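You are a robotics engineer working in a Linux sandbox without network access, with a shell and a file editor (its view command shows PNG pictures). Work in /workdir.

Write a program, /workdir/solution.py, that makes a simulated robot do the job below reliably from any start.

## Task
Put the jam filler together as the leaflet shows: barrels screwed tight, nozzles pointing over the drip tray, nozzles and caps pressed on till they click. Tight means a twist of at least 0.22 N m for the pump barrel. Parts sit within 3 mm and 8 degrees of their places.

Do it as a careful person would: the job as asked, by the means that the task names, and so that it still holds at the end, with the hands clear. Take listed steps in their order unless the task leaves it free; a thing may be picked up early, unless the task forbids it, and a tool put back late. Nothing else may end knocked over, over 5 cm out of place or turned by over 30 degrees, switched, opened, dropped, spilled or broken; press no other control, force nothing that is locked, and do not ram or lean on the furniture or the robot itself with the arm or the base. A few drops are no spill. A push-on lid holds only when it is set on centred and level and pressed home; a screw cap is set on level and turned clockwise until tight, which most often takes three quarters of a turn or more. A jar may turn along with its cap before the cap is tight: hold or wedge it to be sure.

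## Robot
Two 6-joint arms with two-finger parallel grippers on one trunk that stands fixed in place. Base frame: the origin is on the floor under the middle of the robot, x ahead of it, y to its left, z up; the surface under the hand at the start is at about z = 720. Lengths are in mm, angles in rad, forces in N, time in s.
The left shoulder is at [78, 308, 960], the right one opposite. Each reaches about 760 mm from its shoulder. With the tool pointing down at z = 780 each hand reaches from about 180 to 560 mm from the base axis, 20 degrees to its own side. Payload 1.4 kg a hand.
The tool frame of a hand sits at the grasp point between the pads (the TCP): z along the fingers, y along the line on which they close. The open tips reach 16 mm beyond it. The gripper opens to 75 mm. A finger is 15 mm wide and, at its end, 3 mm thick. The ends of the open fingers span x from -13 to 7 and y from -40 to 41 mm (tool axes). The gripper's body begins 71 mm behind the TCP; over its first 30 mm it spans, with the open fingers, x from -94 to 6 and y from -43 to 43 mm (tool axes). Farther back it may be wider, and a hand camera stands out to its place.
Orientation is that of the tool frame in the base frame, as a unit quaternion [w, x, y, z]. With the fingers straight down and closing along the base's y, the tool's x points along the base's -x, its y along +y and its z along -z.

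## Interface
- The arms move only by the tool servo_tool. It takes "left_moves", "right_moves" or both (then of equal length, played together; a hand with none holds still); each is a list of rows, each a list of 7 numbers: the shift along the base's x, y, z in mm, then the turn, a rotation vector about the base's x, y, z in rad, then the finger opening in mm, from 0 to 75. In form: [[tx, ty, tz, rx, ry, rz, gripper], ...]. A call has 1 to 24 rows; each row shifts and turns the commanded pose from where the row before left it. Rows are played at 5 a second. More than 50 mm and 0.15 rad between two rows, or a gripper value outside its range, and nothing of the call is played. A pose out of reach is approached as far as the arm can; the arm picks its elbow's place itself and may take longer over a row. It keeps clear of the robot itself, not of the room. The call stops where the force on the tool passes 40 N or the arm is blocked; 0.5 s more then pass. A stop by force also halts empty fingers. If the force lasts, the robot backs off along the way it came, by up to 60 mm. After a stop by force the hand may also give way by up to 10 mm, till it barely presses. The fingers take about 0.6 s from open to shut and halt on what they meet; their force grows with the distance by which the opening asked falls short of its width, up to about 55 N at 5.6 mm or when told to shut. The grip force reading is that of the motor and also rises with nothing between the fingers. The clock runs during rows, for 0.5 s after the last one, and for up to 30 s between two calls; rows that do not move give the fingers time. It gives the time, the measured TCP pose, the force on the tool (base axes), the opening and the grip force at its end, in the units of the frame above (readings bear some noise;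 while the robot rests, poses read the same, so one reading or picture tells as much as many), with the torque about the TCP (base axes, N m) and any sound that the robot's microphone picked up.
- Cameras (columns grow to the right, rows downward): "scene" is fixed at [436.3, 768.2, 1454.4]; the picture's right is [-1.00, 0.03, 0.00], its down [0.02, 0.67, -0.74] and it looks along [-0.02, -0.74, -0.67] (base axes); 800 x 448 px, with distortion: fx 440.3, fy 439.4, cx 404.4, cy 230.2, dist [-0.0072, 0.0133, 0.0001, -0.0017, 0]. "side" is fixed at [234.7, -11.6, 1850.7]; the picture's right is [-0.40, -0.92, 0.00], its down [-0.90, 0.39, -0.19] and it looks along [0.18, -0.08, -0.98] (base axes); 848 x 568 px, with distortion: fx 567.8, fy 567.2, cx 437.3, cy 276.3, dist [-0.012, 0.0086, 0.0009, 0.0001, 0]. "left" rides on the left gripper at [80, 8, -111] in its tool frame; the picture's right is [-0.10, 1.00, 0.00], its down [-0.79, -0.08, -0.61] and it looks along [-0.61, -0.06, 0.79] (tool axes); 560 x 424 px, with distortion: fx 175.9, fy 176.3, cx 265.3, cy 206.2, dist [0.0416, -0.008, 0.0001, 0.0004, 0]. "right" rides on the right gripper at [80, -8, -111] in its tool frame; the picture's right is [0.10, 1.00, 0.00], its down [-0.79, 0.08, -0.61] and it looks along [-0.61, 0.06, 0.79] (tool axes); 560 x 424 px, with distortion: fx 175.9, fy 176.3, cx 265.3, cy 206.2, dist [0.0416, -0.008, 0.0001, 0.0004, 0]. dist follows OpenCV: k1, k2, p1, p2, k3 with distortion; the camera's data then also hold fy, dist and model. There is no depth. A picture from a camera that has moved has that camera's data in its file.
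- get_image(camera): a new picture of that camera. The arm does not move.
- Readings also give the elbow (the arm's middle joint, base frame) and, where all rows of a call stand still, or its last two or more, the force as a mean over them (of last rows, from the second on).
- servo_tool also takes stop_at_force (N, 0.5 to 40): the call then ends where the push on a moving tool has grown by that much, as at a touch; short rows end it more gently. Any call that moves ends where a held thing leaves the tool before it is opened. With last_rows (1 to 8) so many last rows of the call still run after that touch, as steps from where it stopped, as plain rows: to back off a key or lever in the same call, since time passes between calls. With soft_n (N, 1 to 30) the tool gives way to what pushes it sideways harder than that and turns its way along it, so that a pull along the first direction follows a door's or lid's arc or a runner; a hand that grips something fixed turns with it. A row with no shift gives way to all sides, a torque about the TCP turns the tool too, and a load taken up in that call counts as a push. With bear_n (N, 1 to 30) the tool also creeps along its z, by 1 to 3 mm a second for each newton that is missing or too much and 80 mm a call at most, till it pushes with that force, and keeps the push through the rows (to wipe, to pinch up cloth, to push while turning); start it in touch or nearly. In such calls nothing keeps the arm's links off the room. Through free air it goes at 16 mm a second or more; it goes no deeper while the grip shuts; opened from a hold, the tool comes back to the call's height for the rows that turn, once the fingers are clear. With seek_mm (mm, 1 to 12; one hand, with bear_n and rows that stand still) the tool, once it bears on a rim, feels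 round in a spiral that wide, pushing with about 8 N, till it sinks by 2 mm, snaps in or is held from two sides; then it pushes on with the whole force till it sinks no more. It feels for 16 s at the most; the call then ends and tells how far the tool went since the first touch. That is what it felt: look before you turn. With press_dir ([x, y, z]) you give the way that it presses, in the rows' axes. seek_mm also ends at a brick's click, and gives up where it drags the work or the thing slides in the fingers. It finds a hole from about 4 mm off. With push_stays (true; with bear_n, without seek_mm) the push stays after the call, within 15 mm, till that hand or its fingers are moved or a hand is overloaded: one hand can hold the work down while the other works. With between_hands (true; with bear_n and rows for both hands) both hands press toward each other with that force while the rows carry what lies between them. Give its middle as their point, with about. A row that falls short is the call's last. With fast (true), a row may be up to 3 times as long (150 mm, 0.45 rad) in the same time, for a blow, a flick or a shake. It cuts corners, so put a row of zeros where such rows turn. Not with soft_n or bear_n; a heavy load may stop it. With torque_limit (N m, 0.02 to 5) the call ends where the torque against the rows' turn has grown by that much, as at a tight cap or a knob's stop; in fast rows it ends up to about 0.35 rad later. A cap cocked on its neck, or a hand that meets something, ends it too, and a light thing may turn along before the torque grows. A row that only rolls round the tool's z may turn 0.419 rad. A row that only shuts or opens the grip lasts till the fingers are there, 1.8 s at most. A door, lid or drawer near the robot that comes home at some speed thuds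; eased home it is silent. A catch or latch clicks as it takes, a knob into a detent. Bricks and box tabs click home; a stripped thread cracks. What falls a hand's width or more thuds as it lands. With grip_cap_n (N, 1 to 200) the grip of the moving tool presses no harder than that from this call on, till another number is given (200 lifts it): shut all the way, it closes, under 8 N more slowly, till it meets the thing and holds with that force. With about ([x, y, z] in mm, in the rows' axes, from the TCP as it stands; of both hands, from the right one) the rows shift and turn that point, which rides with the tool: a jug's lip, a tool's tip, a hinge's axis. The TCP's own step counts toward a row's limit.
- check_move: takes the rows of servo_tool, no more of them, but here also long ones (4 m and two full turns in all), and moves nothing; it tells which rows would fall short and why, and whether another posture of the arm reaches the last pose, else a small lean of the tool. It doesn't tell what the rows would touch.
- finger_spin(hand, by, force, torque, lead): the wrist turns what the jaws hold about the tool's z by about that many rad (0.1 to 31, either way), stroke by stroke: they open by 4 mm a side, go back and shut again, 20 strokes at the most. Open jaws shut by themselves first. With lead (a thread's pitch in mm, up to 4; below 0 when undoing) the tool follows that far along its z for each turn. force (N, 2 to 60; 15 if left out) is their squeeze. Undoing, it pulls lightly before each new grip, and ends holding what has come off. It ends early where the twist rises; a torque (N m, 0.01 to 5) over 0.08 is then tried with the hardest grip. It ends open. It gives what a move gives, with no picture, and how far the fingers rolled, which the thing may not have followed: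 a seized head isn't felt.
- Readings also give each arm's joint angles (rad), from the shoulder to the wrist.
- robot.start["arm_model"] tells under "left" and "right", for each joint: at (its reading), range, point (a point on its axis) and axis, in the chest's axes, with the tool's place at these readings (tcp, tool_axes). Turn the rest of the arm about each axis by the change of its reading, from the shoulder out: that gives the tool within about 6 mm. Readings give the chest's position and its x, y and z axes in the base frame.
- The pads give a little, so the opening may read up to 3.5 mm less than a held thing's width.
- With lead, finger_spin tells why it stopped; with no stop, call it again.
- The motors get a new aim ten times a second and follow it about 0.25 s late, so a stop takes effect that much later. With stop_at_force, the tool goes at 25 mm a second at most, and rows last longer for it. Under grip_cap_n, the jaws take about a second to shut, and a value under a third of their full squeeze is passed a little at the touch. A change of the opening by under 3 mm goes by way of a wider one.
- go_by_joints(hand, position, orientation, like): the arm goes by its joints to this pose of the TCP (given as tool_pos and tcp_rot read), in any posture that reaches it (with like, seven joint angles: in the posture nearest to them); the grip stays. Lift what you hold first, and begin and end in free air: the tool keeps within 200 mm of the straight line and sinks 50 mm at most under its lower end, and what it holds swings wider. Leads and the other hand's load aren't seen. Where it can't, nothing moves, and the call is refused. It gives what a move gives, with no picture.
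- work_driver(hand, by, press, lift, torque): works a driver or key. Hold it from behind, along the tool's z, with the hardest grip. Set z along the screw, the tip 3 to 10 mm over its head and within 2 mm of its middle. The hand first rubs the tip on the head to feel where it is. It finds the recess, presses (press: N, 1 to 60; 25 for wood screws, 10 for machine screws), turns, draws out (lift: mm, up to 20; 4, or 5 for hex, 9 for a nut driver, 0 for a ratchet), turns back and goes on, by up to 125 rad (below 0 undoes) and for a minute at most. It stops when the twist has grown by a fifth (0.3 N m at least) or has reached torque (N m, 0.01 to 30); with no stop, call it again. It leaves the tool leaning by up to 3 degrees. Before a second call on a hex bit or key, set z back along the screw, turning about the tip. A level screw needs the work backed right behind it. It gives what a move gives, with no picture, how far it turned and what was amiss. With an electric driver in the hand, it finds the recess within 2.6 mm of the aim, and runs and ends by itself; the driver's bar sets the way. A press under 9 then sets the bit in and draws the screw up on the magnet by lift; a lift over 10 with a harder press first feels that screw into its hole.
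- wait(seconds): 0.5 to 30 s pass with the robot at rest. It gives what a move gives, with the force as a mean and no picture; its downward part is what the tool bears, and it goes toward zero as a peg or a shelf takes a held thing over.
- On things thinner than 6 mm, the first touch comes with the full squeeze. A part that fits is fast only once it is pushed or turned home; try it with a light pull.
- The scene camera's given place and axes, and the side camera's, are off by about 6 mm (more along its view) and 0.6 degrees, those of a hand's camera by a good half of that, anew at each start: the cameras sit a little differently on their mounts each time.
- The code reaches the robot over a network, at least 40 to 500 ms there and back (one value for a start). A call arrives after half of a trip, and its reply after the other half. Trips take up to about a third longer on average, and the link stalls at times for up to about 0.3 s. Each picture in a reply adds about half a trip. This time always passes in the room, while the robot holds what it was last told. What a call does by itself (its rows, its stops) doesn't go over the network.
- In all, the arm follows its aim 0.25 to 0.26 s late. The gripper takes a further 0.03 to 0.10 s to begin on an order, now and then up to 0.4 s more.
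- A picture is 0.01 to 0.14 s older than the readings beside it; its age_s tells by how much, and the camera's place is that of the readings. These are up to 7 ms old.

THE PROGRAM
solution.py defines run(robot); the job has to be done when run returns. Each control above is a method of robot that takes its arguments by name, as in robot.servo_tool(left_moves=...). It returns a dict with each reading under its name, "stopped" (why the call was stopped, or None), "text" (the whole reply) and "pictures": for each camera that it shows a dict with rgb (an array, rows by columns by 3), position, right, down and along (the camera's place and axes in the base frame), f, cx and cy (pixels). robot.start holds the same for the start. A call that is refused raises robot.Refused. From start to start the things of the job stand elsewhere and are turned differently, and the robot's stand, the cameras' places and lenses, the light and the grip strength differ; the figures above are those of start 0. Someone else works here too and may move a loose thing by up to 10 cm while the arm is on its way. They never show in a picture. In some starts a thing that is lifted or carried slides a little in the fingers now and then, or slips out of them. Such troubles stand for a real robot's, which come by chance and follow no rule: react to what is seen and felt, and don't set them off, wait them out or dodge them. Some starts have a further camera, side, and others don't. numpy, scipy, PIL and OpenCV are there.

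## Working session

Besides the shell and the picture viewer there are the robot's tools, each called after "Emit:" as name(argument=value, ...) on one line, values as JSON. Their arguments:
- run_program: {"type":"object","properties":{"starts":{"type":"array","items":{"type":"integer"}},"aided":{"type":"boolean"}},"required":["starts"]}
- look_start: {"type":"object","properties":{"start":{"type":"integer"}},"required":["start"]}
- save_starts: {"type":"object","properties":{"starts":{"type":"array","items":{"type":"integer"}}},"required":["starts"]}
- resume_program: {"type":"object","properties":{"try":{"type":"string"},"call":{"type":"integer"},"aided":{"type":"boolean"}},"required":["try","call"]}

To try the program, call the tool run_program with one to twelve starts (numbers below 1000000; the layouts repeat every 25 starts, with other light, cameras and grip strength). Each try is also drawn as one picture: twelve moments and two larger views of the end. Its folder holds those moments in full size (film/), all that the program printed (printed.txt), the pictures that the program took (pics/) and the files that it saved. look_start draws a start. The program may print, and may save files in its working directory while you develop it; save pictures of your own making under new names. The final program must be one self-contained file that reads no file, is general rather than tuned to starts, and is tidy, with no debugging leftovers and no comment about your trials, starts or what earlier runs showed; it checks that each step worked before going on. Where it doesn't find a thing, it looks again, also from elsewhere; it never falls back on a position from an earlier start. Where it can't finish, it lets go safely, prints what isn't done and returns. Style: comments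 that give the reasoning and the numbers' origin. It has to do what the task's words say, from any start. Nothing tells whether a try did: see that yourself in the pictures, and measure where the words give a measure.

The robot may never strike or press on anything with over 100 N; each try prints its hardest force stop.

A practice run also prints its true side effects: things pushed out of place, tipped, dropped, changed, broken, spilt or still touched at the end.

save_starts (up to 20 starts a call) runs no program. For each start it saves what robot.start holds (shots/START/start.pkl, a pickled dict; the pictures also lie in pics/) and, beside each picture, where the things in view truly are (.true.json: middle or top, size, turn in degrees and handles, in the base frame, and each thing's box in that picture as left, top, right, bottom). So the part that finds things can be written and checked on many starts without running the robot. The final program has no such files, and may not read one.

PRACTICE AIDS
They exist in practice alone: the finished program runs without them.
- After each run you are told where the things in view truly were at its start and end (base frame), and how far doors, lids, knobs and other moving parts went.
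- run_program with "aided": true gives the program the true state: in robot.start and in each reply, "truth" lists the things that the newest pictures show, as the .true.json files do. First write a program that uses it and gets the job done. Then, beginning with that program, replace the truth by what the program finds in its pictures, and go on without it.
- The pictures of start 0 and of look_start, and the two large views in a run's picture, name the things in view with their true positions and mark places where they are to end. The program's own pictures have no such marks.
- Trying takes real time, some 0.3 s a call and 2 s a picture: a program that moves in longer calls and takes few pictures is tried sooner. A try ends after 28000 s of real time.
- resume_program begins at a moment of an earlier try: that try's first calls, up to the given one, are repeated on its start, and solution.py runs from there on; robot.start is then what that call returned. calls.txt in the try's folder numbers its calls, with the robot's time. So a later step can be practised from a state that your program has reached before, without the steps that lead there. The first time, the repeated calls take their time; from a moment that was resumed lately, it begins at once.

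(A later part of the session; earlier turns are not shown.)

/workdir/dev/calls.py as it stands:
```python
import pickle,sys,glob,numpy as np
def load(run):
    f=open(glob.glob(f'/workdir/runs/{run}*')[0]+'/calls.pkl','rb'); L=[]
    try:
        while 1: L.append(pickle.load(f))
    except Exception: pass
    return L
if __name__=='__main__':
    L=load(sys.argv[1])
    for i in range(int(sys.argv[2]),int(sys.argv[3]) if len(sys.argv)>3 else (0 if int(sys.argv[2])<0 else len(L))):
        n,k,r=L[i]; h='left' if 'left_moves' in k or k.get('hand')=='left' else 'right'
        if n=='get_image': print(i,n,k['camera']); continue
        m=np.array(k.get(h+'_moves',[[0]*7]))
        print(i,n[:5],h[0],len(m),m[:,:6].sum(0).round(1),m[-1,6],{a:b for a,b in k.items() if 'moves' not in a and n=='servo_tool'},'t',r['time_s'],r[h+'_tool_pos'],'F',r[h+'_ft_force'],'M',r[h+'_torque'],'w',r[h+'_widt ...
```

```bash
cd /workdir; show(){ awk -v a=$2 -v b=$3 '$1>=a && $1<=b' runs/020_start$1/log.txt | grep -v "vantage\|trace" | cut -c1-190; echo; }; show 113 135 166; show 115 160 192; show 116 118 134; show 123 112 128; show 124 108 122
```

```text
136     home 8 [[6.7, 3.1, 1.1]] [7. 7. 6.]
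136   aimed t178 off[-6.7 -3. ] z67.5 lean[0.7 0.4] part 26/0.62 filler 0.80/240 L0 F[1.0, -0.1, -2.5] w12.1  | d[4.  0.7] z57 tilt1
138   pushed t181 off[-7.2 -3.4] z60.0 lean[0.3 0.1] part 26/0.62 filler 0.80/240 L0 F[-1.3, -1.6, 0.5] w12.1  | d[4.5 1.1] z51 tilt1
141   lowered t184 off[-7.4 -3.2] z58.3 lean[0.3 0.1] part 26/0.62 filler 0.80/240 L0 F[-5.0, -5.0, 5.8] w12.1  | d[4.7 0.9] z50 tilt1
143   LOW held valve part 23/0.36 filler 0.79/238 L0 d[4.7 2.7] z51 tilt1
143   rested t184 off[-7.3 -5.3] z59.6 lean[1.4 0.8] part 23/0.36 filler 0.79/238 L0 F[-2.4, -1.7, -0.4] w12.1  | d[4.7 2.7] z51 tilt1
145   LOW held valve part 25/0.24 filler 0.79/233 L0 d[5.  2.7] z58 tilt1
153     home 8 [[6.5, 4.3, 1.8]] [7.  7.  6.5]
154   LOW held valve part 24/0.27 filler 0.79/232 L0 d[4.7 2.4] z58 tilt1
154   by hand t193 off[-6.8 -4.8] z66.8 lean[-0.8 -0.1] part 24/0.27 filler 0.79/232 L0 F[-2.7, -2.1, -3.2] w12.1  | d[4.7 2.4] z58 tilt1
162     home 8 [[-6.6, -4.4, -3.4]] [-7. -7. -7.]
162   aimed t200 off[6.7 4.4] z71.9 lean[-0.8 -0.9] part 24/0.27 filler 0.79/232 L0 F[-0.3, -0.4, 10.6] w12.1  | d[6.3 6.2] z67 tilt1
163   pushed t202 off[7.2 4.4] z69.6 lean[-0.6 -0.7] part 24/0.27 filler 0.79/232 L0 F[-0.5, 0.3, 22.5] w12.1  | d[5.7 6.2] z67 tilt1
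165    SLID valve 21/0.35>27/0.75 [ -4.4   0.1   0.4  -0.3 -16.8   0. ] d[2.7 1.4] z67 tilt1
165   rested t203 off[12.8 11. ] z75.5 lean[-16.9 -11. ] part 27/0.75 filler 0.75/181 L0 F[-0.9, 0.5, 5.1] w12.1  | d[2.7 1.4] z67 tilt1
165 TROUBLE the right hand can't reach there [([481.0, -26.0, 797.0], [787.0, 808.0], 1), ([551.0, 122.0, 730.0], [720.0, 740.0], 0)]

161     home 8 [[5.0, -1.4, 1.3]] [ 7.  -4.7  0.2]
161   aimed t236 off[-5.   1.4] z67.2 lean[ 0.  -0.2] part 27/0.63 filler 0.79/226 L0 F[2.3, -1.6, -1.2] w12.2  | d[9.2 1.1] z52 tilt4
162   pushed t237 off[-5.7  1. ] z65.3 lean[ 0.  -0.2] part 27/0.63 filler 0.79/226 L0 F[-0.6, -0.7, 8.4] w12.2  | d[9.8 1.5] z52 tilt4
164   LOW held valve part 28/0.26 filler 0.77/253 L0 d[10.5  0.4] z52 tilt4
164   rested t238 off[-6.  2.] z67.3 lean[-1.4  0.5] part 28/0.26 filler 0.77/253 L0 F[-4.1, 1.6, -0.2] w12.2  | d[10.5  0.4] z52 tilt4
174     home 8 [[4.1, -0.8, 0.3]] [ 7.  -5.8 -1.9]
175   by hand t246 off[-5.5  1.7] z69.4 lean[ 0.3 -0.3] part 27/0.51 filler 0.80/257 L0 F[-6.3, 2.2, -1.6] w12.2  | d[9.6 0.8] z52 tilt7
183     home 8 [[5.4, -0.6, 0.2]] [ 7.  -7.  -1.6]
183   aimed t254 off[-5.4  0.6] z68.3 lean[ 0.  -0.1] part 27/0.51 filler 0.80/257 L0 F[-0.4, 0.0, -1.5] w12.2  | d[9.6 1.9] z51 tilt7
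184   pushed t255 off[-5.6  1.3] z66.4 lean[ 0.1 -0.1] part 27/0.51 filler 0.80/257 L0 F[1.4, 0.7, 9.8] w12.2  | d[9.8 1.2] z51 tilt7
185   sought t272 off[-6.2  0.4] z66.1 lean[-1.2 -0.1] part 27/0.51 filler 0.80/257 L0 F[0.3, 1.3, 7.9] w12.2  | d[10.6  2.1] z51 tilt6
187   LOW held valve part 25/0.45 filler 0.75/233 L0 d[10.   0.6] z51 tilt6
187   rested t273 off[-5.6  1.9] z67.7 lean[-1.9  0.1] part 25/0.45 filler 0.75/233 L0 F[0.7, 1.2, 8.4] w12.2  | d[10.   0.6] z51 tilt6
190    SLID valve 29/0.45>35/0.57 [  6.1  -0.  -12.9  -0.   -3.   -0. ] 
192 TROUBLE the left hand met something [([641.0, 201.0, 730.0], [720.0, 740.0], 0), ([465.0, 160.0, 784.0], [771.0, 797.0], 12)]

118   left 44/0.60 t176 off[-0.7 -0.3] z46.7 lean[-0.5 -0.1] yaw-1.0 part 44/0.86 filler 0.87/236 L0   | 
118 == cp 3
118 ### 3 valve left tilt 0 cost 2.0 at [313.5 355.3 720.1]
126     home 2 [[-0.2, 0.4, -0.4]] [ 0.4  0.5 -0.5]
131   brought t197 off[-0.7  1.5] z93.0 lean[-0.4  0.2] part 15/0.59 filler 0.83/236 L0 F[-0.1, 0.9, 1.2] w12.2  | d[-1.7  7.8] z93 tilt1
133    SLID valve 15/0.44>14/0.61 [-10.5  -0.3   6.    0.1 -18.6  -0. ] d[-7.9 10.4] z78 tilt1
133 TROUBLE the left hand can't reach there [([464.0, 111.0, 808.0], [798.0, 819.0], 1), ([273.0, 240.0, 730.0], [720.0, 740.0], 0)]

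112   left 44/0.69 t157 off[0.  0.3] z46.6 lean[0.1 1.1] yaw1.5 part 44/0.98 filler 0.91/238 L0   | d[-1.6  6.8] z47 tilt3
112 == cp 3
112 ### 3 valve left tilt 5 cost 2.0 at [358.4 195.7 720.7]
121     home 3 [[0.8, -0.6, -0.5]] [ 1.3 -1.  -1.2]
126   brought t178 off[-4.1 -0.2] z87.9 lean[0.2 0.1] part 15/0.77 filler 0.82/222 L0 F[1.3, -1.2, 1.7] w11.8  | d[-0.9  6.8] z87 tilt1
128    SLID valve 15/0.54>17/0.68 [ -2.5  -0.2  -1.3   0.4 -12.4   0. ] d[-1.2  7.4] z75 tilt1
128 TROUBLE the left hand can't reach there [([462.0, 59.0, 805.0], [795.0, 816.0], 1), ([648.0, 209.0, 730.0], [720.0, 740.0], 0)]

115     home 3 [[1.4, 0.7, 0.8]] [ 1.2  1.2 -1.6]
120   brought t166 off[-2.6  2.7] z87.2 lean[ 0.1 -1. ] part 16/0.59 filler 0.77/215 L0 F[1.4, -0.4, 0.9] w11.7  | d[-0.1  5.8] z88 tilt1
122    SLID valve 16/0.44>18/0.65 [ -3.8   0.    0.3   0.1 -13.    0. ] d[-1.5  6.2] z77 tilt1
122 TROUBLE the left hand can't reach there [([649.0, 190.0, 730.0], [720.0, 740.0], 0), ([464.0, 60.0, 807.0], [797.0, 818.0], 1)]
```

```bash
cd /workdir; c(){ python dev/calls.py 020_start$1 $2 $3 | cut -c1-230; echo; }; c 118 214 224; c 122 184 191; c 122 277 286;  c 119 88 103; c 124 246 258
```

```text
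214 servo l 18 [-1.734e+02  3.049e+02 -6.270e+01  2.000e-01  2.000e-01  1.000e-01] 64.6 {} t 348.2 [285.1, 242.0, 786.8] F [0.1, 0.0, 1.1] M [0.01, 0.02, 0.03] w 64.6 0.0  
215 get_image left
216 get_image scene
217 servo l 2 [ -2.    1.1 -34.9   0.    0.    0. ] 64.6 {} t 350.8 [282.2, 242.4, 751.3] F [0.6, 0.4, 0.6] M [0.01, 0.01, -0.01] w 64.6 0.1  
218 get_image left
219 servo l 3 [  0.1  -0.3 -16.   -0.   -0.   -0. ] 64.6 {} t 352.9 [283.4, 240.4, 735.9] F [0.9, 1.4, 11.1] M [-0.23, 0.22, -0.04] w 64.5 0.0  
220 servo l 1 [ 1.6 -0.3 -0.2 -0.  -0.   0. ] 64.6 {} t 354.0 [284.0, 241.2, 735.9] F [-1.6, -0.9, 9.8] M [0.18, -0.14, 0.0] w 64.5 0.0  
221 servo l 1 [ 1.6 -0.8 -0.1 -0.  -0.   0. ] 64.6 {} t 355.0 [283.9, 241.5, 735.7] F [0.3, -1.2, 15.8] M [0.14, 0.07, -0.04] w 64.5 0.0  
222 servo l 1 [ 1.6 -0.9  0.  -0.  -0.  -0. ] 64.6 {} t 356.1 [283.9, 240.9, 735.6] F [-2.2, 0.2, 17.1] M [0.13, 0.04, -0.01] w 64.5 0.1  
223 servo l 1 [-8.5  3.5 -0.   0.   0.  -0. ] 64.6 {} t 357.1 [283.3, 241.5, 735.8] F [3.9, -0.5, 14.0] M [-0.34, 0.37, 0.0] w 64.5 0.0  

184 servo l 1 [-1.1  0.4 -0.8  0.   0.  -0. ] 0.0 {} t 223.7 [572.1, 101.1, 819.7] F [5.3, -1.9, 1.3] M [-0.04, 0.06, 0.02] w 12.0 52.0  
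185 servo l 1 [-1.4  0.1  0.1  0.   0.   0. ] 0.0 {} t 224.5 [571.9, 100.4, 819.6] F [5.5, -1.9, 0.5] M [-0.03, 0.02, -0.01] w 12.0 50.8  
186 servo l 1 [-1.1  0.4  0.6  0.   0.   0. ] 0.0 {} t 225.4 [574.2, 99.8, 823.4] F [-2.8, 0.9, 1.2] M [-0.04, 0.0, 0.03] w 12.0 51.2  
187 servo l 4 [ -2.5   0.8 -11.1   0.    0.    0. ] 0.0 {} t 226.9 [566.1, 101.6, 819.0] F [2.6, -0.4, 12.3] M [-0.02, 0.22, 0.0] w 12.0 51.2  
188 servo l 3 [0. 0. 0. 0. 0. 0.] 0.0 {'bear_n': 4, 'seek_mm': 4, 'press_dir': [0, 0, -1]} t 232.0 [577.3, 98.6, 826.5] F [0.2, 0.1, -1.1] M [0.01, 0.01, 0.0] w 12.0 51.1 stopped in row 3 (left hand): the force on the tool passed 
189 servo l 1 [0. 0. 0. 0. 0. 0.] 0.0 {} t 232.8 [575.7, 100.2, 812.6] F [2.7, -1.0, -1.3] M [0.04, 0.05, 0.04] w 12.0 50.4 stopped in row 1 (left hand): the force on the tool passed its limit at 40 N (the readings are from after 
190 get_image left

277 get_image scene
278 servo l 2 [ -0.7   4.3 -35.    0.    0.    0. ] 64.6 {} t 327.4 [443.4, 364.6, 762.2] F [-0.1, -0.5, 1.5] M [0.03, 0.04, 0.01] w 64.2 0.1  
279 get_image left
280 servo l 3 [ -0.2   0.3 -16.    0.    0.    0. ] 64.6 {} t 329.1 [444.9, 363.4, 746.8] F [-4.3, 0.3, 7.1] M [-0.18, 0.04, -0.13] w 64.5 0.0  
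281 servo l 1 [ 1.6  0.6  0.5  0.  -0.   0. ] 64.6 {} t 330.1 [444.9, 364.0, 746.4] F [-4.6, 0.2, 14.5] M [-0.32, 0.12, -0.26] w 64.4 0.3  
282 servo l 1 [ 1.5  0.3  0.3  0.  -0.   0. ] 64.6 {} t 331.0 [444.7, 363.6, 746.2] F [-6.0, 0.3, 14.5] M [-0.32, 0.11, -0.27] w 64.4 0.0  
283 servo l 1 [ 1.6  0.5  0.4  0.  -0.   0. ] 64.6 {} t 331.9 [444.4, 364.9, 746.3] F [-6.2, 0.0, 14.3] M [-0.17, 0.22, -0.19] w 64.4 0.1  
284 servo l 1 [ 1.7 -0.2  0.4 -0.  -0.   0. ] 64.6 {} t 332.8 [444.6, 364.8, 745.8] F [-8.0, -0.1, 20.1] M [-0.16, 0.22, -0.34] w 64.4 0.0  
285 servo l 1 [-9.5 -1.4 -2.3 -0.   0.  -0. ] 64.6 {} t 333.6 [444.6, 364.9, 747.0] F [-3.2, -2.1, 8.1] M [0.16, 0.11, 0.04] w 64.4 0.1  

88 get_image right
89 get_image scene
90 servo r 2 [ -6.   -6.8 -35.4  -0.   -0.    0. ] 39.4 {} t 171.0 [510.2, -151.4, 775.8] F [0.0, -0.5, 0.6] M [0.06, 0.02, 0.02] w 39.5 0.1  
91 get_image right
92 servo r 3 [  0.7   0.1 -15.9  -0.   -0.   -0. ] 39.4 {} t 173.2 [514.7, -151.5, 758.6] F [-1.9, -0.9, 0.6] M [0.03, 0.04, -0.02] w 39.5 0.0  
93 servo r 1 [ 0.3 -0.3 -0.4 -0.  -0.  -0. ] 39.4 {} t 174.3 [515.9, -150.7, 758.8] F [-2.0, 0.1, 1.2] M [0.03, 0.0, 0.01] w 39.5 0.1  
94 servo r 1 [0. 0. 0. 0. 0. 0.] 0.0 {'grip_cap_n': 200} t 175.6 [516.3, -149.8, 758.8] F [-4.2, -1.2, 2.8] M [0.23, -0.07, -0.02] w 19.7 53.2  
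95 servo r 3 [-0.1  2.7 45.1  0.   0.   0. ] 0.0 {} t 177.1 [510.5, -148.5, 795.5] F [-0.1, -0.1, -6.6] M [0.17, 0.13, 0.01] w 19.7 53.3  
96 get_image right
97 servo r 11 [-9.54e+01  1.34e+02  2.22e+01 -0.00e+00 -1.00e-01  0.00e+00] 0.0 {} t 181.6 [418.4, -19.6, 828.9] F [-0.5, -0.7, 3.2] M [-0.03, 0.04, 0.02] w 19.4 53.6  
98 get_image right
99 servo r 2 [ -2.6   1.3 -12.6  -0.   -0.1  -0. ] 0.0 {} t 184.3 [417.8, -18.0, 819.0] F [-2.1, 0.0, 8.1] M [0.0, 0.05, 0.02] w 19.4 53.3  
100 get_image right
101 servo r 1 [ 1.3 -1.2 -3.6 -0.  -0.   0. ] 0.0 {} t 186.8 [418.5, -19.4, 817.8] F [-6.4, 1.7, 15.9] M [0.04, 0.13, -0.01] w 19.4 53.1  
102 servo r 1 [-1.8 -4.   7.2 -0.   0.   0. ] 0.0 {} t 187.9 [418.8, -19.1, 819.5] F [-3.9, -0.9, 2.8] M [0.01, -0.03, 0.0] w 19.4 52.6  

246 servo r 6 [   5.9   15.2 -111.6    0.    -0.    -0. ] 64.6 {} t 317.6 [291.0, 206.6, 865.8] F [1.2, 2.1, 1.9] M [-0.04, 0.01, -0.02] w 64.5 0.0  
247 get_image right
248 servo r 22 [   6.1   16.2 -126.     0.    -0.    -0. ] 64.6 {} t 318.8 [291.0, 206.5, 865.7] F [1.4, 0.9, 0.6] M [-0.05, 0.0, 0.02] w 64.5 0.1  
249 servo r 23 [   8.5   22.9 -133.     0.    -0.    -0. ] 64.6 {} t 319.6 [291.0, 206.5, 865.7] F [0.1, 2.5, 0.7] M [-0.01, 0.04, 0.02] w 64.5 0.0  
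250 servo r 23 [  11.    23.1 -133.     0.    -0.    -0. ] 64.6 {} t 320.4 [291.0, 206.4, 865.6] F [0.4, 2.1, 0.6] M [0.0, 0.03, 0.01] w 64.5 0.0  
251 servo r 23 [ 1.300e+01  2.320e+01 -1.329e+02  1.000e-01 -0.000e+00 -0.000e+00] 64.6 {} t 321.2 [291.0, 206.4, 865.6] F [0.1, 0.9, 1.1] M [-0.04, 0.04, 0.03] w 64.5 0.1  
252 servo r 23 [ 1.300e+01  2.320e+01 -1.329e+02  1.000e-01 -0.000e+00 -0.000e+00] 64.6 {} t 326.6 [303.2, 226.6, 739.4] F [-2.9, -6.9, 14.2] M [-0.09, 0.02, 0.11] w 64.4 0.1  
253 servo r 1 [-0.8 -3.   6.7 -0.  -0.   0. ] 64.6 {} t 327.5 [303.3, 226.8, 741.1] F [-0.6, -1.5, 5.0] M [-0.07, -0.09, -0.01] w 64.4 0.0  
254 servo r 3 [-0.  -0.1 46.8  0.  -0.  -0. ] 64.6 {} t 328.7 [305.1, 230.1, 780.1] F [-0.7, -0.1, -2.2] M [0.03, 0.02, -0.02] w 64.5 0.1  
255 go_by r 1 [0 0 0 0 0 0] 0 {} t 329.5 [303.5, 227.5, 782.6] F [-0.2, -1.0, -1.6] M [0.01, 0.02, -0.04] w 64.5 0.0  
256 servo r 24 [ 1.240e+01 -4.937e+02  2.279e+02 -2.000e-01  3.000e-01 -9.000e-01] 64.6 {} t 330.8 [301.7, 224.5, 831.0] F [-0.3, 0.7, -1.0] M [0.02, 0.01, 0.01] w 64.5 0.1  
Traceback (most recent call last):
  File "/workdir/dev/calls.py", line 11, in <module>
    n,k,r=L[i]; h='left' if 'left_moves' in k or k.get('hand')=='left' else 'right'
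          ~^^^
IndexError: list index out of range
```

```bash
cd /workdir; wc -l src/*.py; cat src/m1_kin.py src/m2_shapes.py
```

```text
   145 src/m1_kin.py
   313 src/m2_shapes.py
   485 src/m3_world.py
   137 src/m4_find.py
   245 src/m5_plan.py
   171 src/m6_arms.py
   242 src/m7_sight.py
   380 src/m8_job.py
  2118 total
import cv2
import numpy as np
from scipy.spatial.transform import Rotation

HANDS = ("left", "right")
UP = np.array([0.0, 0.0, 1.0])
TABLE = 720.0                       # height of the work surface, from the task


# --------------------------------------------------------------------------
# Rigid motions, as 4 x 4 matrices (stacks of them where that saves loops)
# --------------------------------------------------------------------------

def turn(axis, angle):
    """Rotation about the x (0), y (1) or z (2) axis."""
    angle = np.asarray(angle, float)
    i, j = (axis + 1) % 3, (axis + 2) % 3
    out = np.zeros(angle.shape + (4, 4))
    out[..., axis, axis] = out[..., 3, 3] = 1
    out[..., i, i] = out[..., j, j] = np.cos(angle)
    out[..., j, i] = np.sin(angle)
    out[..., i, j] = -np.sin(angle)
    return out


def shift(x, y=None, z=None):
    v = np.asarray(x, float) if y is None else np.stack(np.broadcast_arrays(x, y, z), -1)
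    out = np.zeros(v.shape[:-1] + (4, 4)) + np.eye(4)
    out[..., :3, 3] = v
    return out


def motion(step):
    """The motion of a shift (3 numbers) and a rotation vector (3 more)."""
    out = shift(step[:3])
    out[:3, :3] = cv2.Rodrigues(np.array(step[3:6], float))[0]
    return out


def between(a, b):
    """Shift and rotation vector, in the outer frame's axes, that take pose a to pose b."""
    spin = Rotation.from_matrix(b[..., :3, :3] @ np.swapaxes(a[..., :3, :3], -1, -2))
    return np.concatenate([b[..., :3, 3] - a[..., :3, 3], spin.as_rotvec()], -1)


def stepped(pose, step):
    """The pose shifted, and turned about its own origin, in the outer frame's axes."""
    out = pose.copy()
    out[:3, :3] = motion(step)[:3, :3] @ pose[:3, :3]
    out[:3, 3] += step[:3]
    return out


def inv(pose):
    return np.linalg.inv(pose)


def apply(pose, points):
    return np.asarray(points, float) @ np.swapaxes(pose[..., :3, :3], -1, -2) + (
        pose[:3, 3] if pose.ndim == 2 else pose[..., None, :3, 3])


def yaw_of(pose):
    return np.arctan2(pose[..., 1, 0], pose[..., 0, 0])


def lean_of(pose):
    return float(np.arccos(np.clip(pose[2, 2], -1, 1)))


def wrap(angle):
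    return (angle + np.pi) % (2 * np.pi) - np.pi


def norm(v):
    return np.linalg.norm(v, axis=-1)


DOWN = np.diag([-1.0, 1.0, -1.0, 1.0])


def tool(heading, tilt):
    """Fingers leaning by tilt from straight down toward heading; they close on a level line."""
    return turn(2, heading) @ turn(1, -np.asarray(tilt)) @ DOWN


# --------------------------------------------------------------------------
# Arm kinematics. The lengths and joint ranges are those of robot.start["arm_model"].
# --------------------------------------------------------------------------

SIDE = {"left": 1.0, "right": -1.0}
UPPER, FORE, WRIST = 264.0, (245.0, 60.0), 74.0
WRIST_TO_TCP = np.array([44.0, 0.0, 166.3])
JOINT_LOW = np.array([-2.583, -1.536, 0.035, -1.536, 0.035, -2.059])
JOINT_HIGH = np.array([3.019, 2.059, 3.054, 1.536, 3.107, 2.059])
JOINT_AXES = (2, 1, 1, 1, 0, 2)


def shoulder(hand):
    return np.array([60.0, 300.0 * SIDE[hand], 960.0])


def chain(hand, q):
    """The frames of the six joints, and last that of the tool."""
    s, q = SIDE[hand], np.asarray(q, float)
    steps = ((shoulder(hand), -s * q[..., 0]), ((20, 0, 0), q[..., 1]),
             ((0, 0, UPPER), q[..., 2] - np.pi / 2), ((FORE[0], 0, FORE[1]), q[..., 3] - np.pi / 2),
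             ((0, 0, -WRIST), s * (q[..., 4] - np.pi / 2)), ((0, 0, 0), s * q[..., 5]))
    frames = [np.eye(4)]
    for axis, (offset, angle) in zip(JOINT_AXES, steps):
        frames.append(frames[-1] @ shift(offset) @ turn(axis, angle))
    return frames[1:] + [frames[-1] @ DOWN @ shift(WRIST_TO_TCP)]


def forward(hand, q):
    return chain(hand, q)[-1]


def joint_lines(hand, frames):
    """A point on each joint's axis, and the axis."""
    s = SIDE[hand]
    axes = [f[..., :3, a] * k for f, a, k in zip(frames, JOINT_AXES, (-s, 1, 1, 1, s, s))]
    return np.stack([f[..., :3, 3] for f in frames[:6]], -2), np.stack(axes, -2)


def inverse(hand, pose):
    """Joint angles with the elbow up, and how far (rad) they keep from every limit."""
    s = SIDE[hand]
    wrist = pose[..., :3, 3] - pose[..., :3, :3] @ WRIST_TO_TCP - shoulder(hand)
    swing = np.arctan2(wrist[..., 1], wrist[..., 0])
    m = turn(2, -swing) @ pose @ DOWN
    pitch = np.arctan2(m[..., 0, 2], m[..., 2, 2])
    u = np.hypot(wrist[..., 0], wrist[..., 1]) - 20 + WRIST * np.sin(pitch)
    z = wrist[..., 2] + WRIST * np.cos(pitch)
    fore = np.hypot(*FORE)
    cos = (u * u + z * z - UPPER ** 2 - fore ** 2) / (2 * UPPER * fore)
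    bend = np.arccos(np.clip(cos, -1, 1))
    q2 = np.arctan2(u, z) - np.arctan2(fore * np.sin(bend), UPPER + fore * np.cos(bend))
    q3 = bend + np.arctan2(FORE[1], FORE[0])
    q = np.stack([-s * swing, q2, q3, pitch - q2 - q3 + np.pi,
                  np.pi / 2 - s * np.arcsin(np.clip(m[..., 1, 2], -1, 1)),
                  s * np.arctan2(m[..., 1, 0], m[..., 1, 1])], -1)
    # A nearly straight elbow is a limit too: there small steps of the tool need large ones of the joints.
    room = np.minimum(np.minimum(q - JOINT_LOW, JOINT_HIGH - q).min(-1), bend - 0.2)
    return q, np.where(cos > 1, 0.8 - cos, room)
from m1_kin import *  #DEV
import sys  #DEV
from functools import cached_property
from scipy.spatial import ConvexHull


# --------------------------------------------------------------------------
# What the things look like. All sizes are measured from pictures of them.
# --------------------------------------------------------------------------

# For each paint, the change of colour on entering it from something grey. The three colours' rows are nearly
# at right angles to the colour itself, so shading on the part hardly shifts its edge. Steel mirrors the room,
# so any change counts there.
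RED, GREEN, BLUE, DARK, LIGHT, STEEL = range(6)
PAINTS = np.array([[0.33, -0.45, -0.47], [-0.53, 0.46, -0.50], [-0.66, -0.30, 0.42],
                   [-1 / 3] * 3, [1 / 3] * 3, [0, 0, 0]], np.float32)


def circle(r, z, n=8):
    a = np.arange(n) * 2 * np.pi / n
    return np.column_stack([r * np.cos(a), r * np.sin(a), np.full(n, z)])


class Shape:
    """Edges to look for, spots of known colour, and solids that hide things and are in the way."""

    def __init__(self, paint=STEEL):
        self.paint = paint
        self.edges = np.zeros((0, 20))
        self.tubes, self.hulls = [], []
        self.spots = np.zeros((0, 3))
        self.corners = np.zeros((0, 3))
        self.labels = []  #DEV

    def edge(self, paint, points, along, step, faces=(0, 0), radius=0.0, slope=0.0, side=0,
             trust=1.0, crease=0.0, sink=0.0):
        """Points of an edge between two faces or, with side, of the outline of a rod of that radius.

        An edge counts by trust where it is an outline. Where both its faces show it counts by crease,
        and seems sunk into the material by its rounding.
        """
        n = len(points)
        vectors = [np.broadcast_to(v, (n, 3)) for v in (points, along, *faces)]
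        numbers = [np.broadcast_to(v, n) for v in (radius, slope, side, step, paint, trust, crease, sink)]
        f = sys._getframe(1); names = []  #DEV
        while f.f_code.co_name in ("line", "rim", "flanks", "tube", "box"): names.append(f.f_code.co_name); f = f.f_back  #DEV
        self.labels += [f"{f.f_lineno}:{names[0] if names else ''} z{np.mean(np.asarray(points)[:, 2]):.0f} " + (f"r{np.ptp(np.asarray(points)[:, 0]) / 2:.0f}" if names[:1] == ["rim"] else f"r{np.mean(radius):.0f}" if side else str(np.round(faces[1])))] * n  #DEV
        self.edges = np.vstack([self.edges, np.column_stack(vectors + numbers)])

    def line(self, paint, a, b, faces, **more):
        a, b = np.array(a, float), np.array(b, float)
        n = max(2, int(norm(b - a) / 5))
        t = np.arange(1, n + 1)[:, None] / (n + 1)
        self.edge(paint, a + t * (b - a), (b - a) / norm(b - a), norm(b - a) / n, faces, **more)

    def rim(self, paint, r, z, up=1, out=1, at=(0, 0), radius=0.0, **more):
        """A level circle between a face that looks up (or down) and a wall that looks out (or in)."""
        n = int(12 + r)
        a = (np.arange(n) + 0.5) * 2 * np.pi / n
        radial = np.column_stack([np.cos(a), np.sin(a), 0 * a])
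        self.edge(paint, (r - out * radius) * radial + (*at, z - up * radius), np.cross(UP, radial),
                  2 * np.pi * r / n, (up * UP, out * radial), radius, **more)

    def flanks(self, paint, a, b, r0, r1=None, **more):
        a, b, r1 = np.array(a, float), np.array(b, float), r0 if r1 is None else r1
        length = norm(b - a)
        n = max(1, int(length / 4))
        t = np.arange(1, n + 1) / (n + 1)
        for side in (-1, 1):
            self.edge(paint, a + t[:, None] * (b - a), (b - a) / length, length / n,
                      radius=r0 + t * (r1 - r0), slope=(r1 - r0) / length, side=side, **more)

    def tube(self, paint, r, z0, z1, bore=0.0, at=(0, 0), show="top side foot", radius=0.0, **more):
        self.tubes.append((*at, bore, r, z0, z1))
        self.corners = np.vstack([self.corners] + [
            (at[0] + r * np.cos(a), at[1] + r * np.sin(a), z)
            for a in np.arange(12) * np.pi / 6 for z in (z0, z1)])
        if "top" in show:
            self.rim(paint, r, z1, at=at, radius=radius, **more)
        if "foot" in show:
            self.rim(paint, r, z0, up=-1, at=at, radius=min(radius, 1.0), **more)
        if "side" in show:
            self.flanks(paint, (*at, z0), (*at, z1), r, **more)

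    def hull(self, points):
        self.hulls.append(np.unique(ConvexHull(points).equations.round(6), axis=0))
        self.corners = np.vstack([self.corners, points])

    def box(self, paint, xs, ys, zs, show="", radius=0.0, **more):
        self.hull([(x, y, z) for x in xs for y in ys for z in zs])
        x0, x1, y0, y1 = xs[0] + radius, xs[1] - radius, ys[0] + radius, ys[1] - radius
        sides = (((x0, y0), (x1, y0), (0, -1, 0)), ((x0, y1), (x1, y1), (0, 1, 0)),
                 ((x0, y0), (x0, y1), (-1, 0, 0)), ((x1, y0), (x1, y1), (1, 0, 0)))
        for name, z, face in (("top", zs[1] - radius, UP), ("foot", zs[0] + radius, -UP)):
            for a, b, normal in sides if name in show else ():
                self.line(paint, (*a, z), (*b, z), (face, np.array(normal)), radius=radius, **more)

    @cached_property
    def ball(self):
        """The middle and radius of a ball round the solids."""
        middle = (self.corners.min(0) + self.corners.max(0)) / 2
        return middle, norm(self.corners - middle).max() + 2

    def outline(self, eye):
        """For an eye in the shape's frame: the edge points, their tangents and outward normals,
        paints and weights, and which of them are outline rather than crease."""
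        e = self.edges
        centre, along, face1, face2 = e[:, 0:3], e[:, 3:6], e[:, 6:9], e[:, 9:12]
        radius, slope, side, _, paint, trust, crease, sink = e[:, 12:].T
        sight = eye - centre
        height = (sight * along).sum(1)
        toward = sight - height[:, None] * along
        distance = norm(toward) + 1e-9
        toward /= distance[:, None]
        across = np.cross(along, toward)
        shown = np.where(side != 0, 1, ((sight * face1).sum(1) > 0) * 1 + ((sight * face2).sum(1) > 0))
        side = np.where(side != 0, side, np.sign((across * (face1 + face2)).sum(1)))
        cos = np.clip((radius + slope * height) / distance, -1, 1)
        out = cos[:, None] * toward + (side * np.sqrt(1 - cos * cos))[:, None] * across
        both = (shown == 2)[:, None]
        points = centre + np.where(both, (radius - sink)[:, None] * (face1 + face2), radius[:, None] * out)
        return (points, along + slope[:, None] * out, np.where(both, face2 - face1, out),
                paint.astype(int), np.choose(shown, (0, trust, crease)), shown == 1)

    def hides(self, eye, points, skin=1.0):
        """Which points lie behind or inside the solids, these being thinner by skin."""
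        ray = points - eye
        ray[np.abs(ray) < 1e-9] = 1e-9
        hit = np.zeros(len(points), bool)
        flat = (ray[:, :2] ** 2).sum(1)
        for x, y, bore, r, z0, z1 in self.tubes:
            a, b = (z0 + skin - eye[2]) / ray[:, 2], (z1 - skin - eye[2]) / ray[:, 2]
            enter, leave = np.maximum(np.minimum(a, b), 0), np.minimum(np.maximum(a, b), 1)
            off = eye[:2] - (x, y)
            half = ray[:, :2] @ off
            near, first, last = (flat * t * t + 2 * half * t + off @ off
                                 for t in (np.clip(-half / flat, enter, leave), enter, leave))
            in_wall = (bore == 0) | (np.maximum(first, last) > (bore + skin) ** 2)
            hit |= (enter < leave) & (near < (r - skin) ** 2) & in_wall
        for planes in self.hulls:
            rate = ray @ planes[:, :3].T
            t = -(planes[:, :3] @ eye + planes[:, 3] + skin) / np.where(rate == 0, 1e-9, rate)
            hit |= np.where(rate < 0, t, 0).max(1).clip(0) < np.where(rate >= 0, t, 1).min(1).clip(None, 1)
        return hit

    def distance(self, points):
        """How far the points lie outside the solids (below zero: inside)."""
        gap = np.full(len(points), np.inf)
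        for x, y, bore, r, z0, z1 in self.tubes:
            rho = np.hypot(points[:, 0] - x, points[:, 1] - y)
            a = np.maximum(rho - r, bore - rho) if bore else rho - r
            b = np.maximum(points[:, 2] - z1, z0 - points[:, 2])
            gap = np.minimum(gap, np.where((a > 0) & (b > 0), np.hypot(a, b), np.maximum(a, b)))
        for planes in self.hulls:
            gap = np.minimum(gap, (points @ planes[:, :3].T + planes[:, 3]).max(1))
        return gap


# The filler's base has its origin on the table midway between the two necks, x away from the robot.
NECKS = ((0.0, 60.0), (0.0, -60.0))
NOZZLE_SOCKETS = ((-40.0, 22.0), (-40.0, -22.0))
HOPPER_SOCKET = (72.0, 0.0)
# The rack has its origin under the hopper.
NOZZLE_HOLDERS = ((-75.0, 55.0), (-75.0, -55.0))


def part_shapes():
    shapes = {}

    s = shapes["base"] = Shape(LIGHT)
    s.box(LIGHT, (-123.3, 108.5), (-99.5, 99.5), (0, 11.5), "top", radius=1, trust=0.3)
    s.box(LIGHT, (-57, 100), (-87.7, 87.7), (14, 44), "top", radius=2, crease=0.3, sink=1.2)
    for places, r, bore, top in ((NECKS, 16.5, 12.3, 66), (NOZZLE_SOCKETS, 10.6, 6.1, 58.3),
                                 ((HOPPER_SOCKET,), 22.3, 17, 64)):
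        for at in places:
            s.tube(STEEL, r, 44, top, bore, at, "top side", trust=0.25)
            s.rim(LIGHT, bore, top, out=-1, at=at, crease=0.7, sink=0.65)
    for y in (-60, 60):
        s.box(LIGHT, (-106, -71), (y - 3, y + 3), (14, 16.8), "top", trust=0.6)
    for x in (-118.5, -59):
        s.box(LIGHT, (x - 2.8, x + 2.8), (-29.5, 29.5), (14, 17), "top", trust=0.6)

    # What stands round the base and is only to be kept clear of: the walls, the leaflet, a tray of tarts.
    s = shapes["room"] = Shape()
    s.box(STEEL, (-600, 600), (-700, -620), (0, 900))
    s.box(STEEL, (470, 600), (-700, 900), (0, 900))
    s.hull([(x, y, z) for y in (-225, 250) for x, z in ((205, 0), (340, 265), (400, 265), (400, 0))])
    s.box(STEEL, (-250, 200), (590, 800), (0, 35))

    s = shapes["rack"] = Shape(RED)         # it is told by the nozzles that stand in it
    s.spots = np.array([(x + a, y + b, 34.0) for x, y in NOZZLE_HOLDERS for a in (-4, 4) for b in (-4, 4)])
    s.box(DARK, (-99.3, 40.3), (-85.8, 85.8), (-0.8, 6), "top foot", trust=0.4)
    s.tube(DARK, 21.6, 6, 30, show="")
    for at in NOZZLE_HOLDERS:
        s.tube(DARK, 10, 6, 22, at=at, show="")

    s = shapes["tray"] = Shape(DARK)
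    s.box(DARK, (-52, 52), (-22.8, 22.8), (0, 3), "foot")
    for sign in (-1, 1):
        s.box(DARK, sorted((52.5 * sign, 55 * sign)), (-25, 25), (2, 18))
        s.box(DARK, (-55, 55), sorted((22.5 * sign, 25 * sign)), (2, 18))
        s.line(DARK, (55 * sign, -22, 18), (55 * sign, 22, 18), (UP, (sign, 0, 0)))
        s.line(DARK, (-52, 25 * sign, 18), (52, 25 * sign, 18), (UP, (0, sign, 0)))
    s.spots = np.array([(x, y, 10.0) for x in (-45, -15, 15, 45) for y in (-16, 16)])

    s = shapes["nozzle"] = Shape(RED)
    s.tube(STEEL, 5, 0, 13, show="")
    s.tube(RED, 10.2, 13, 34)
    s.box(STEEL, (-63.5, -10), (-3.5, 3.5), (20.5, 27.5))
    s.flanks(STEEL, (-12, 0, 24), (-57, 0, 24), 3.7)
    s.spots = circle(5, 24, 5)

    s = shapes["valve"] = Shape(GREEN)
    s.tube(GREEN, 11.3, 0.3, 10, radius=0.7)
    s.tube(GREEN, 6.6, 10, 20, show="top side", radius=0.7)
    s.spots = circle(6, 7, 5)

    s = shapes["ring"] = Shape(RED)
    s.tube(RED, 22.8, 0, 8, 17.3, radius=1)
    s.rim(RED, 17.2, 8, out=-1, radius=1)
    s.rim(RED, 17.2, 0, up=-1, out=-1, radius=1)
    s.spots = circle(20, 4, 10)

    s = shapes["barrel"] = Shape()
    s.tube(STEEL, 23.2, 0, 17, 17, show="side foot", trust=0.4)
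    s.rim(DARK, 22.6, 17.9, trust=0, crease=0.6)
    s.tube(STEEL, 20.8, 17, 70, 17, show="side")
    s.rim(STEEL, 20.8, 70, trust=0.4)
    s.rim(LIGHT, 17.4, 70, out=-1, crease=1, sink=0.65)

    s = shapes["piston"] = Shape(BLUE)
    s.tube(BLUE, 16.2, 0, 15.7, radius=0.7)
    s.tube(STEEL, 7, 15.5, 74.6, show="top side")
    s.tube(STEEL, 4, 74.6, 98, show="side")
    s.spots = circle(12, 7)

    s = shapes["bar"] = Shape(RED)
    s.box(STEEL, (-75, 75), (-11, 11), (0, 8), "top", crease=0.5)
    s.box(STEEL, (-75, 75), (-10.8, 10.8), (0, 8), "foot", trust=0.4)
    s.box(RED, (-29.6, 29.6), (-10.2, 10.2), (8, 24), "top foot", radius=1)
    for x in (-60, 60):
        s.rim(LIGHT, 4.8, 8.2, out=-1, at=(x, 0), crease=1)
    s.spots = np.array([(x, y, 16.0) for x in (-24, -8, 8, 24) for y in (-5, 5)])

    s = shapes["cap"] = Shape(DARK)
    s.tube(DARK, 11.3, 0, 21.5, radius=3)
    s.spots = circle(5, 11, 5)

    s = shapes["hopper"] = Shape()
    s.tube(STEEL, 16.2, 0, 18.5, show="side foot")
    s.tube(STEEL, 24, 23, 33, show="")
    s.tube(STEEL, 35, 31, 42, show="")
    s.flanks(STEEL, (0, 0, 18.5), (0, 0, 41.5), 16.2, 45)
    s.tube(STEEL, 45, 41.5, 118, 42.5, crease=0.3)

    s = shapes["follower"] = Shape(GREEN)
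    s.tube(GREEN, 40.3, 0, 4.3, show="top foot")
    s.tube(GREEN, 4.9, 4, 43, show="side", trust=0.3)
    s.tube(GREEN, 8.4, 43, 59.6, radius=1.5)
    s.spots = circle(33, 2, 12)

    s = shapes["lid"] = Shape(BLUE)
    s.tube(BLUE, 38.2, 0, 7, show="foot")
    s.tube(BLUE, 47.7, 7, 11.5, show="top foot")
    s.tube(BLUE, 9.3, 11.5, 32, show="top side", trust=0.3)
    s.spots = circle(40, 9, 12)
    return shapes


# A finger, by levels along the tool's z: (z, how far it reaches back in x, its thickness).
# Its front is flat at x = 7 and its pad lies at half the opening.
FINGER = ((16, -6, 2.5), (14, -6.7, 2.5), (-2, -20.1, 4.3), (-20, -33.5, 9), (-34, -55, 15.3), (-58, -90, 25))


def gripper_shapes():
    shapes = {}
    for sign in (-1, 1):
        s = shapes["finger", sign] = Shape(DARK)
        for levels in (FINGER[:4], FINGER[3:]):
            s.hull([(x, sign * y, z) for z, back, thick in levels
                    for x in (8.5, back - 2) for y in (-1.3, thick + 2)])
        outer = [(7, sign * y, z) for y, z in ((2.0, 14), (4.8, -4), (8.3, -18), (15.3, -34), (21.8, -50))]
        inner = [(back, 0, z) for z, back, _ in FINGER[1:4]]
        for a, b in zip(outer, outer[1:]):
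            s.line(DARK, a, b, ((1, 0, 0), (0, sign, 0.3)))
        for a, b in zip(inner, inner[1:]):
            s.line(DARK, a, b, ((0, -sign, 0), (-0.7, 0, 0.7)))
    s = shapes["palm"] = Shape(DARK)
    s.box(DARK, (-94, 9), (-48, 48), (-90, -58))
    s.tube(DARK, 32, -190, -85, at=(-44, 0), show="")
    s.flanks(DARK, (-44, 0, -88), (-44, 0, -108), 28.17)
    for sign in (-1, 1):
        s.line(DARK, (-20, sign * 36.8, -85), (-55, sign * 36.8, -85), (-UP, (0, sign, 0)))

    # The links, in the frames of their joints, only as things in the way.
    s = shapes["upper arm"] = Shape()
    s.box(STEEL, (-45, 45), (-55, 55), (-45, UPPER + 45))
    s = shapes["forearm"] = Shape()
    s.box(STEEL, (-40, FORE[0] + 35), (-45, 45), (10, 100))
    s = shapes["wrist"] = Shape()
    s.box(STEEL, (-40, 100), (-40, 40), (-WRIST - 35, 35))
    s = shapes["trunk"] = Shape()           # the slab, its post and the arms' feet, with 10 mm to spare
    s.box(STEEL, (-88, 173), (-445, 445), (785, 866))
    s.tube(STEEL, 70, 0, 1300, show="")
    for hand in HANDS:
        s.tube(STEEL, 60, 860, 1000, at=shoulder(hand)[:2], show="")
    return shapes


SHAPES = {**part_shapes(), **gripper_shapes()}
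KINDS = list(SHAPES)
FIXTURES = ("base", "rack")
ROUND = ("valve", "ring", "barrel", "piston", "cap", "hopper", "follower", "lid")
```

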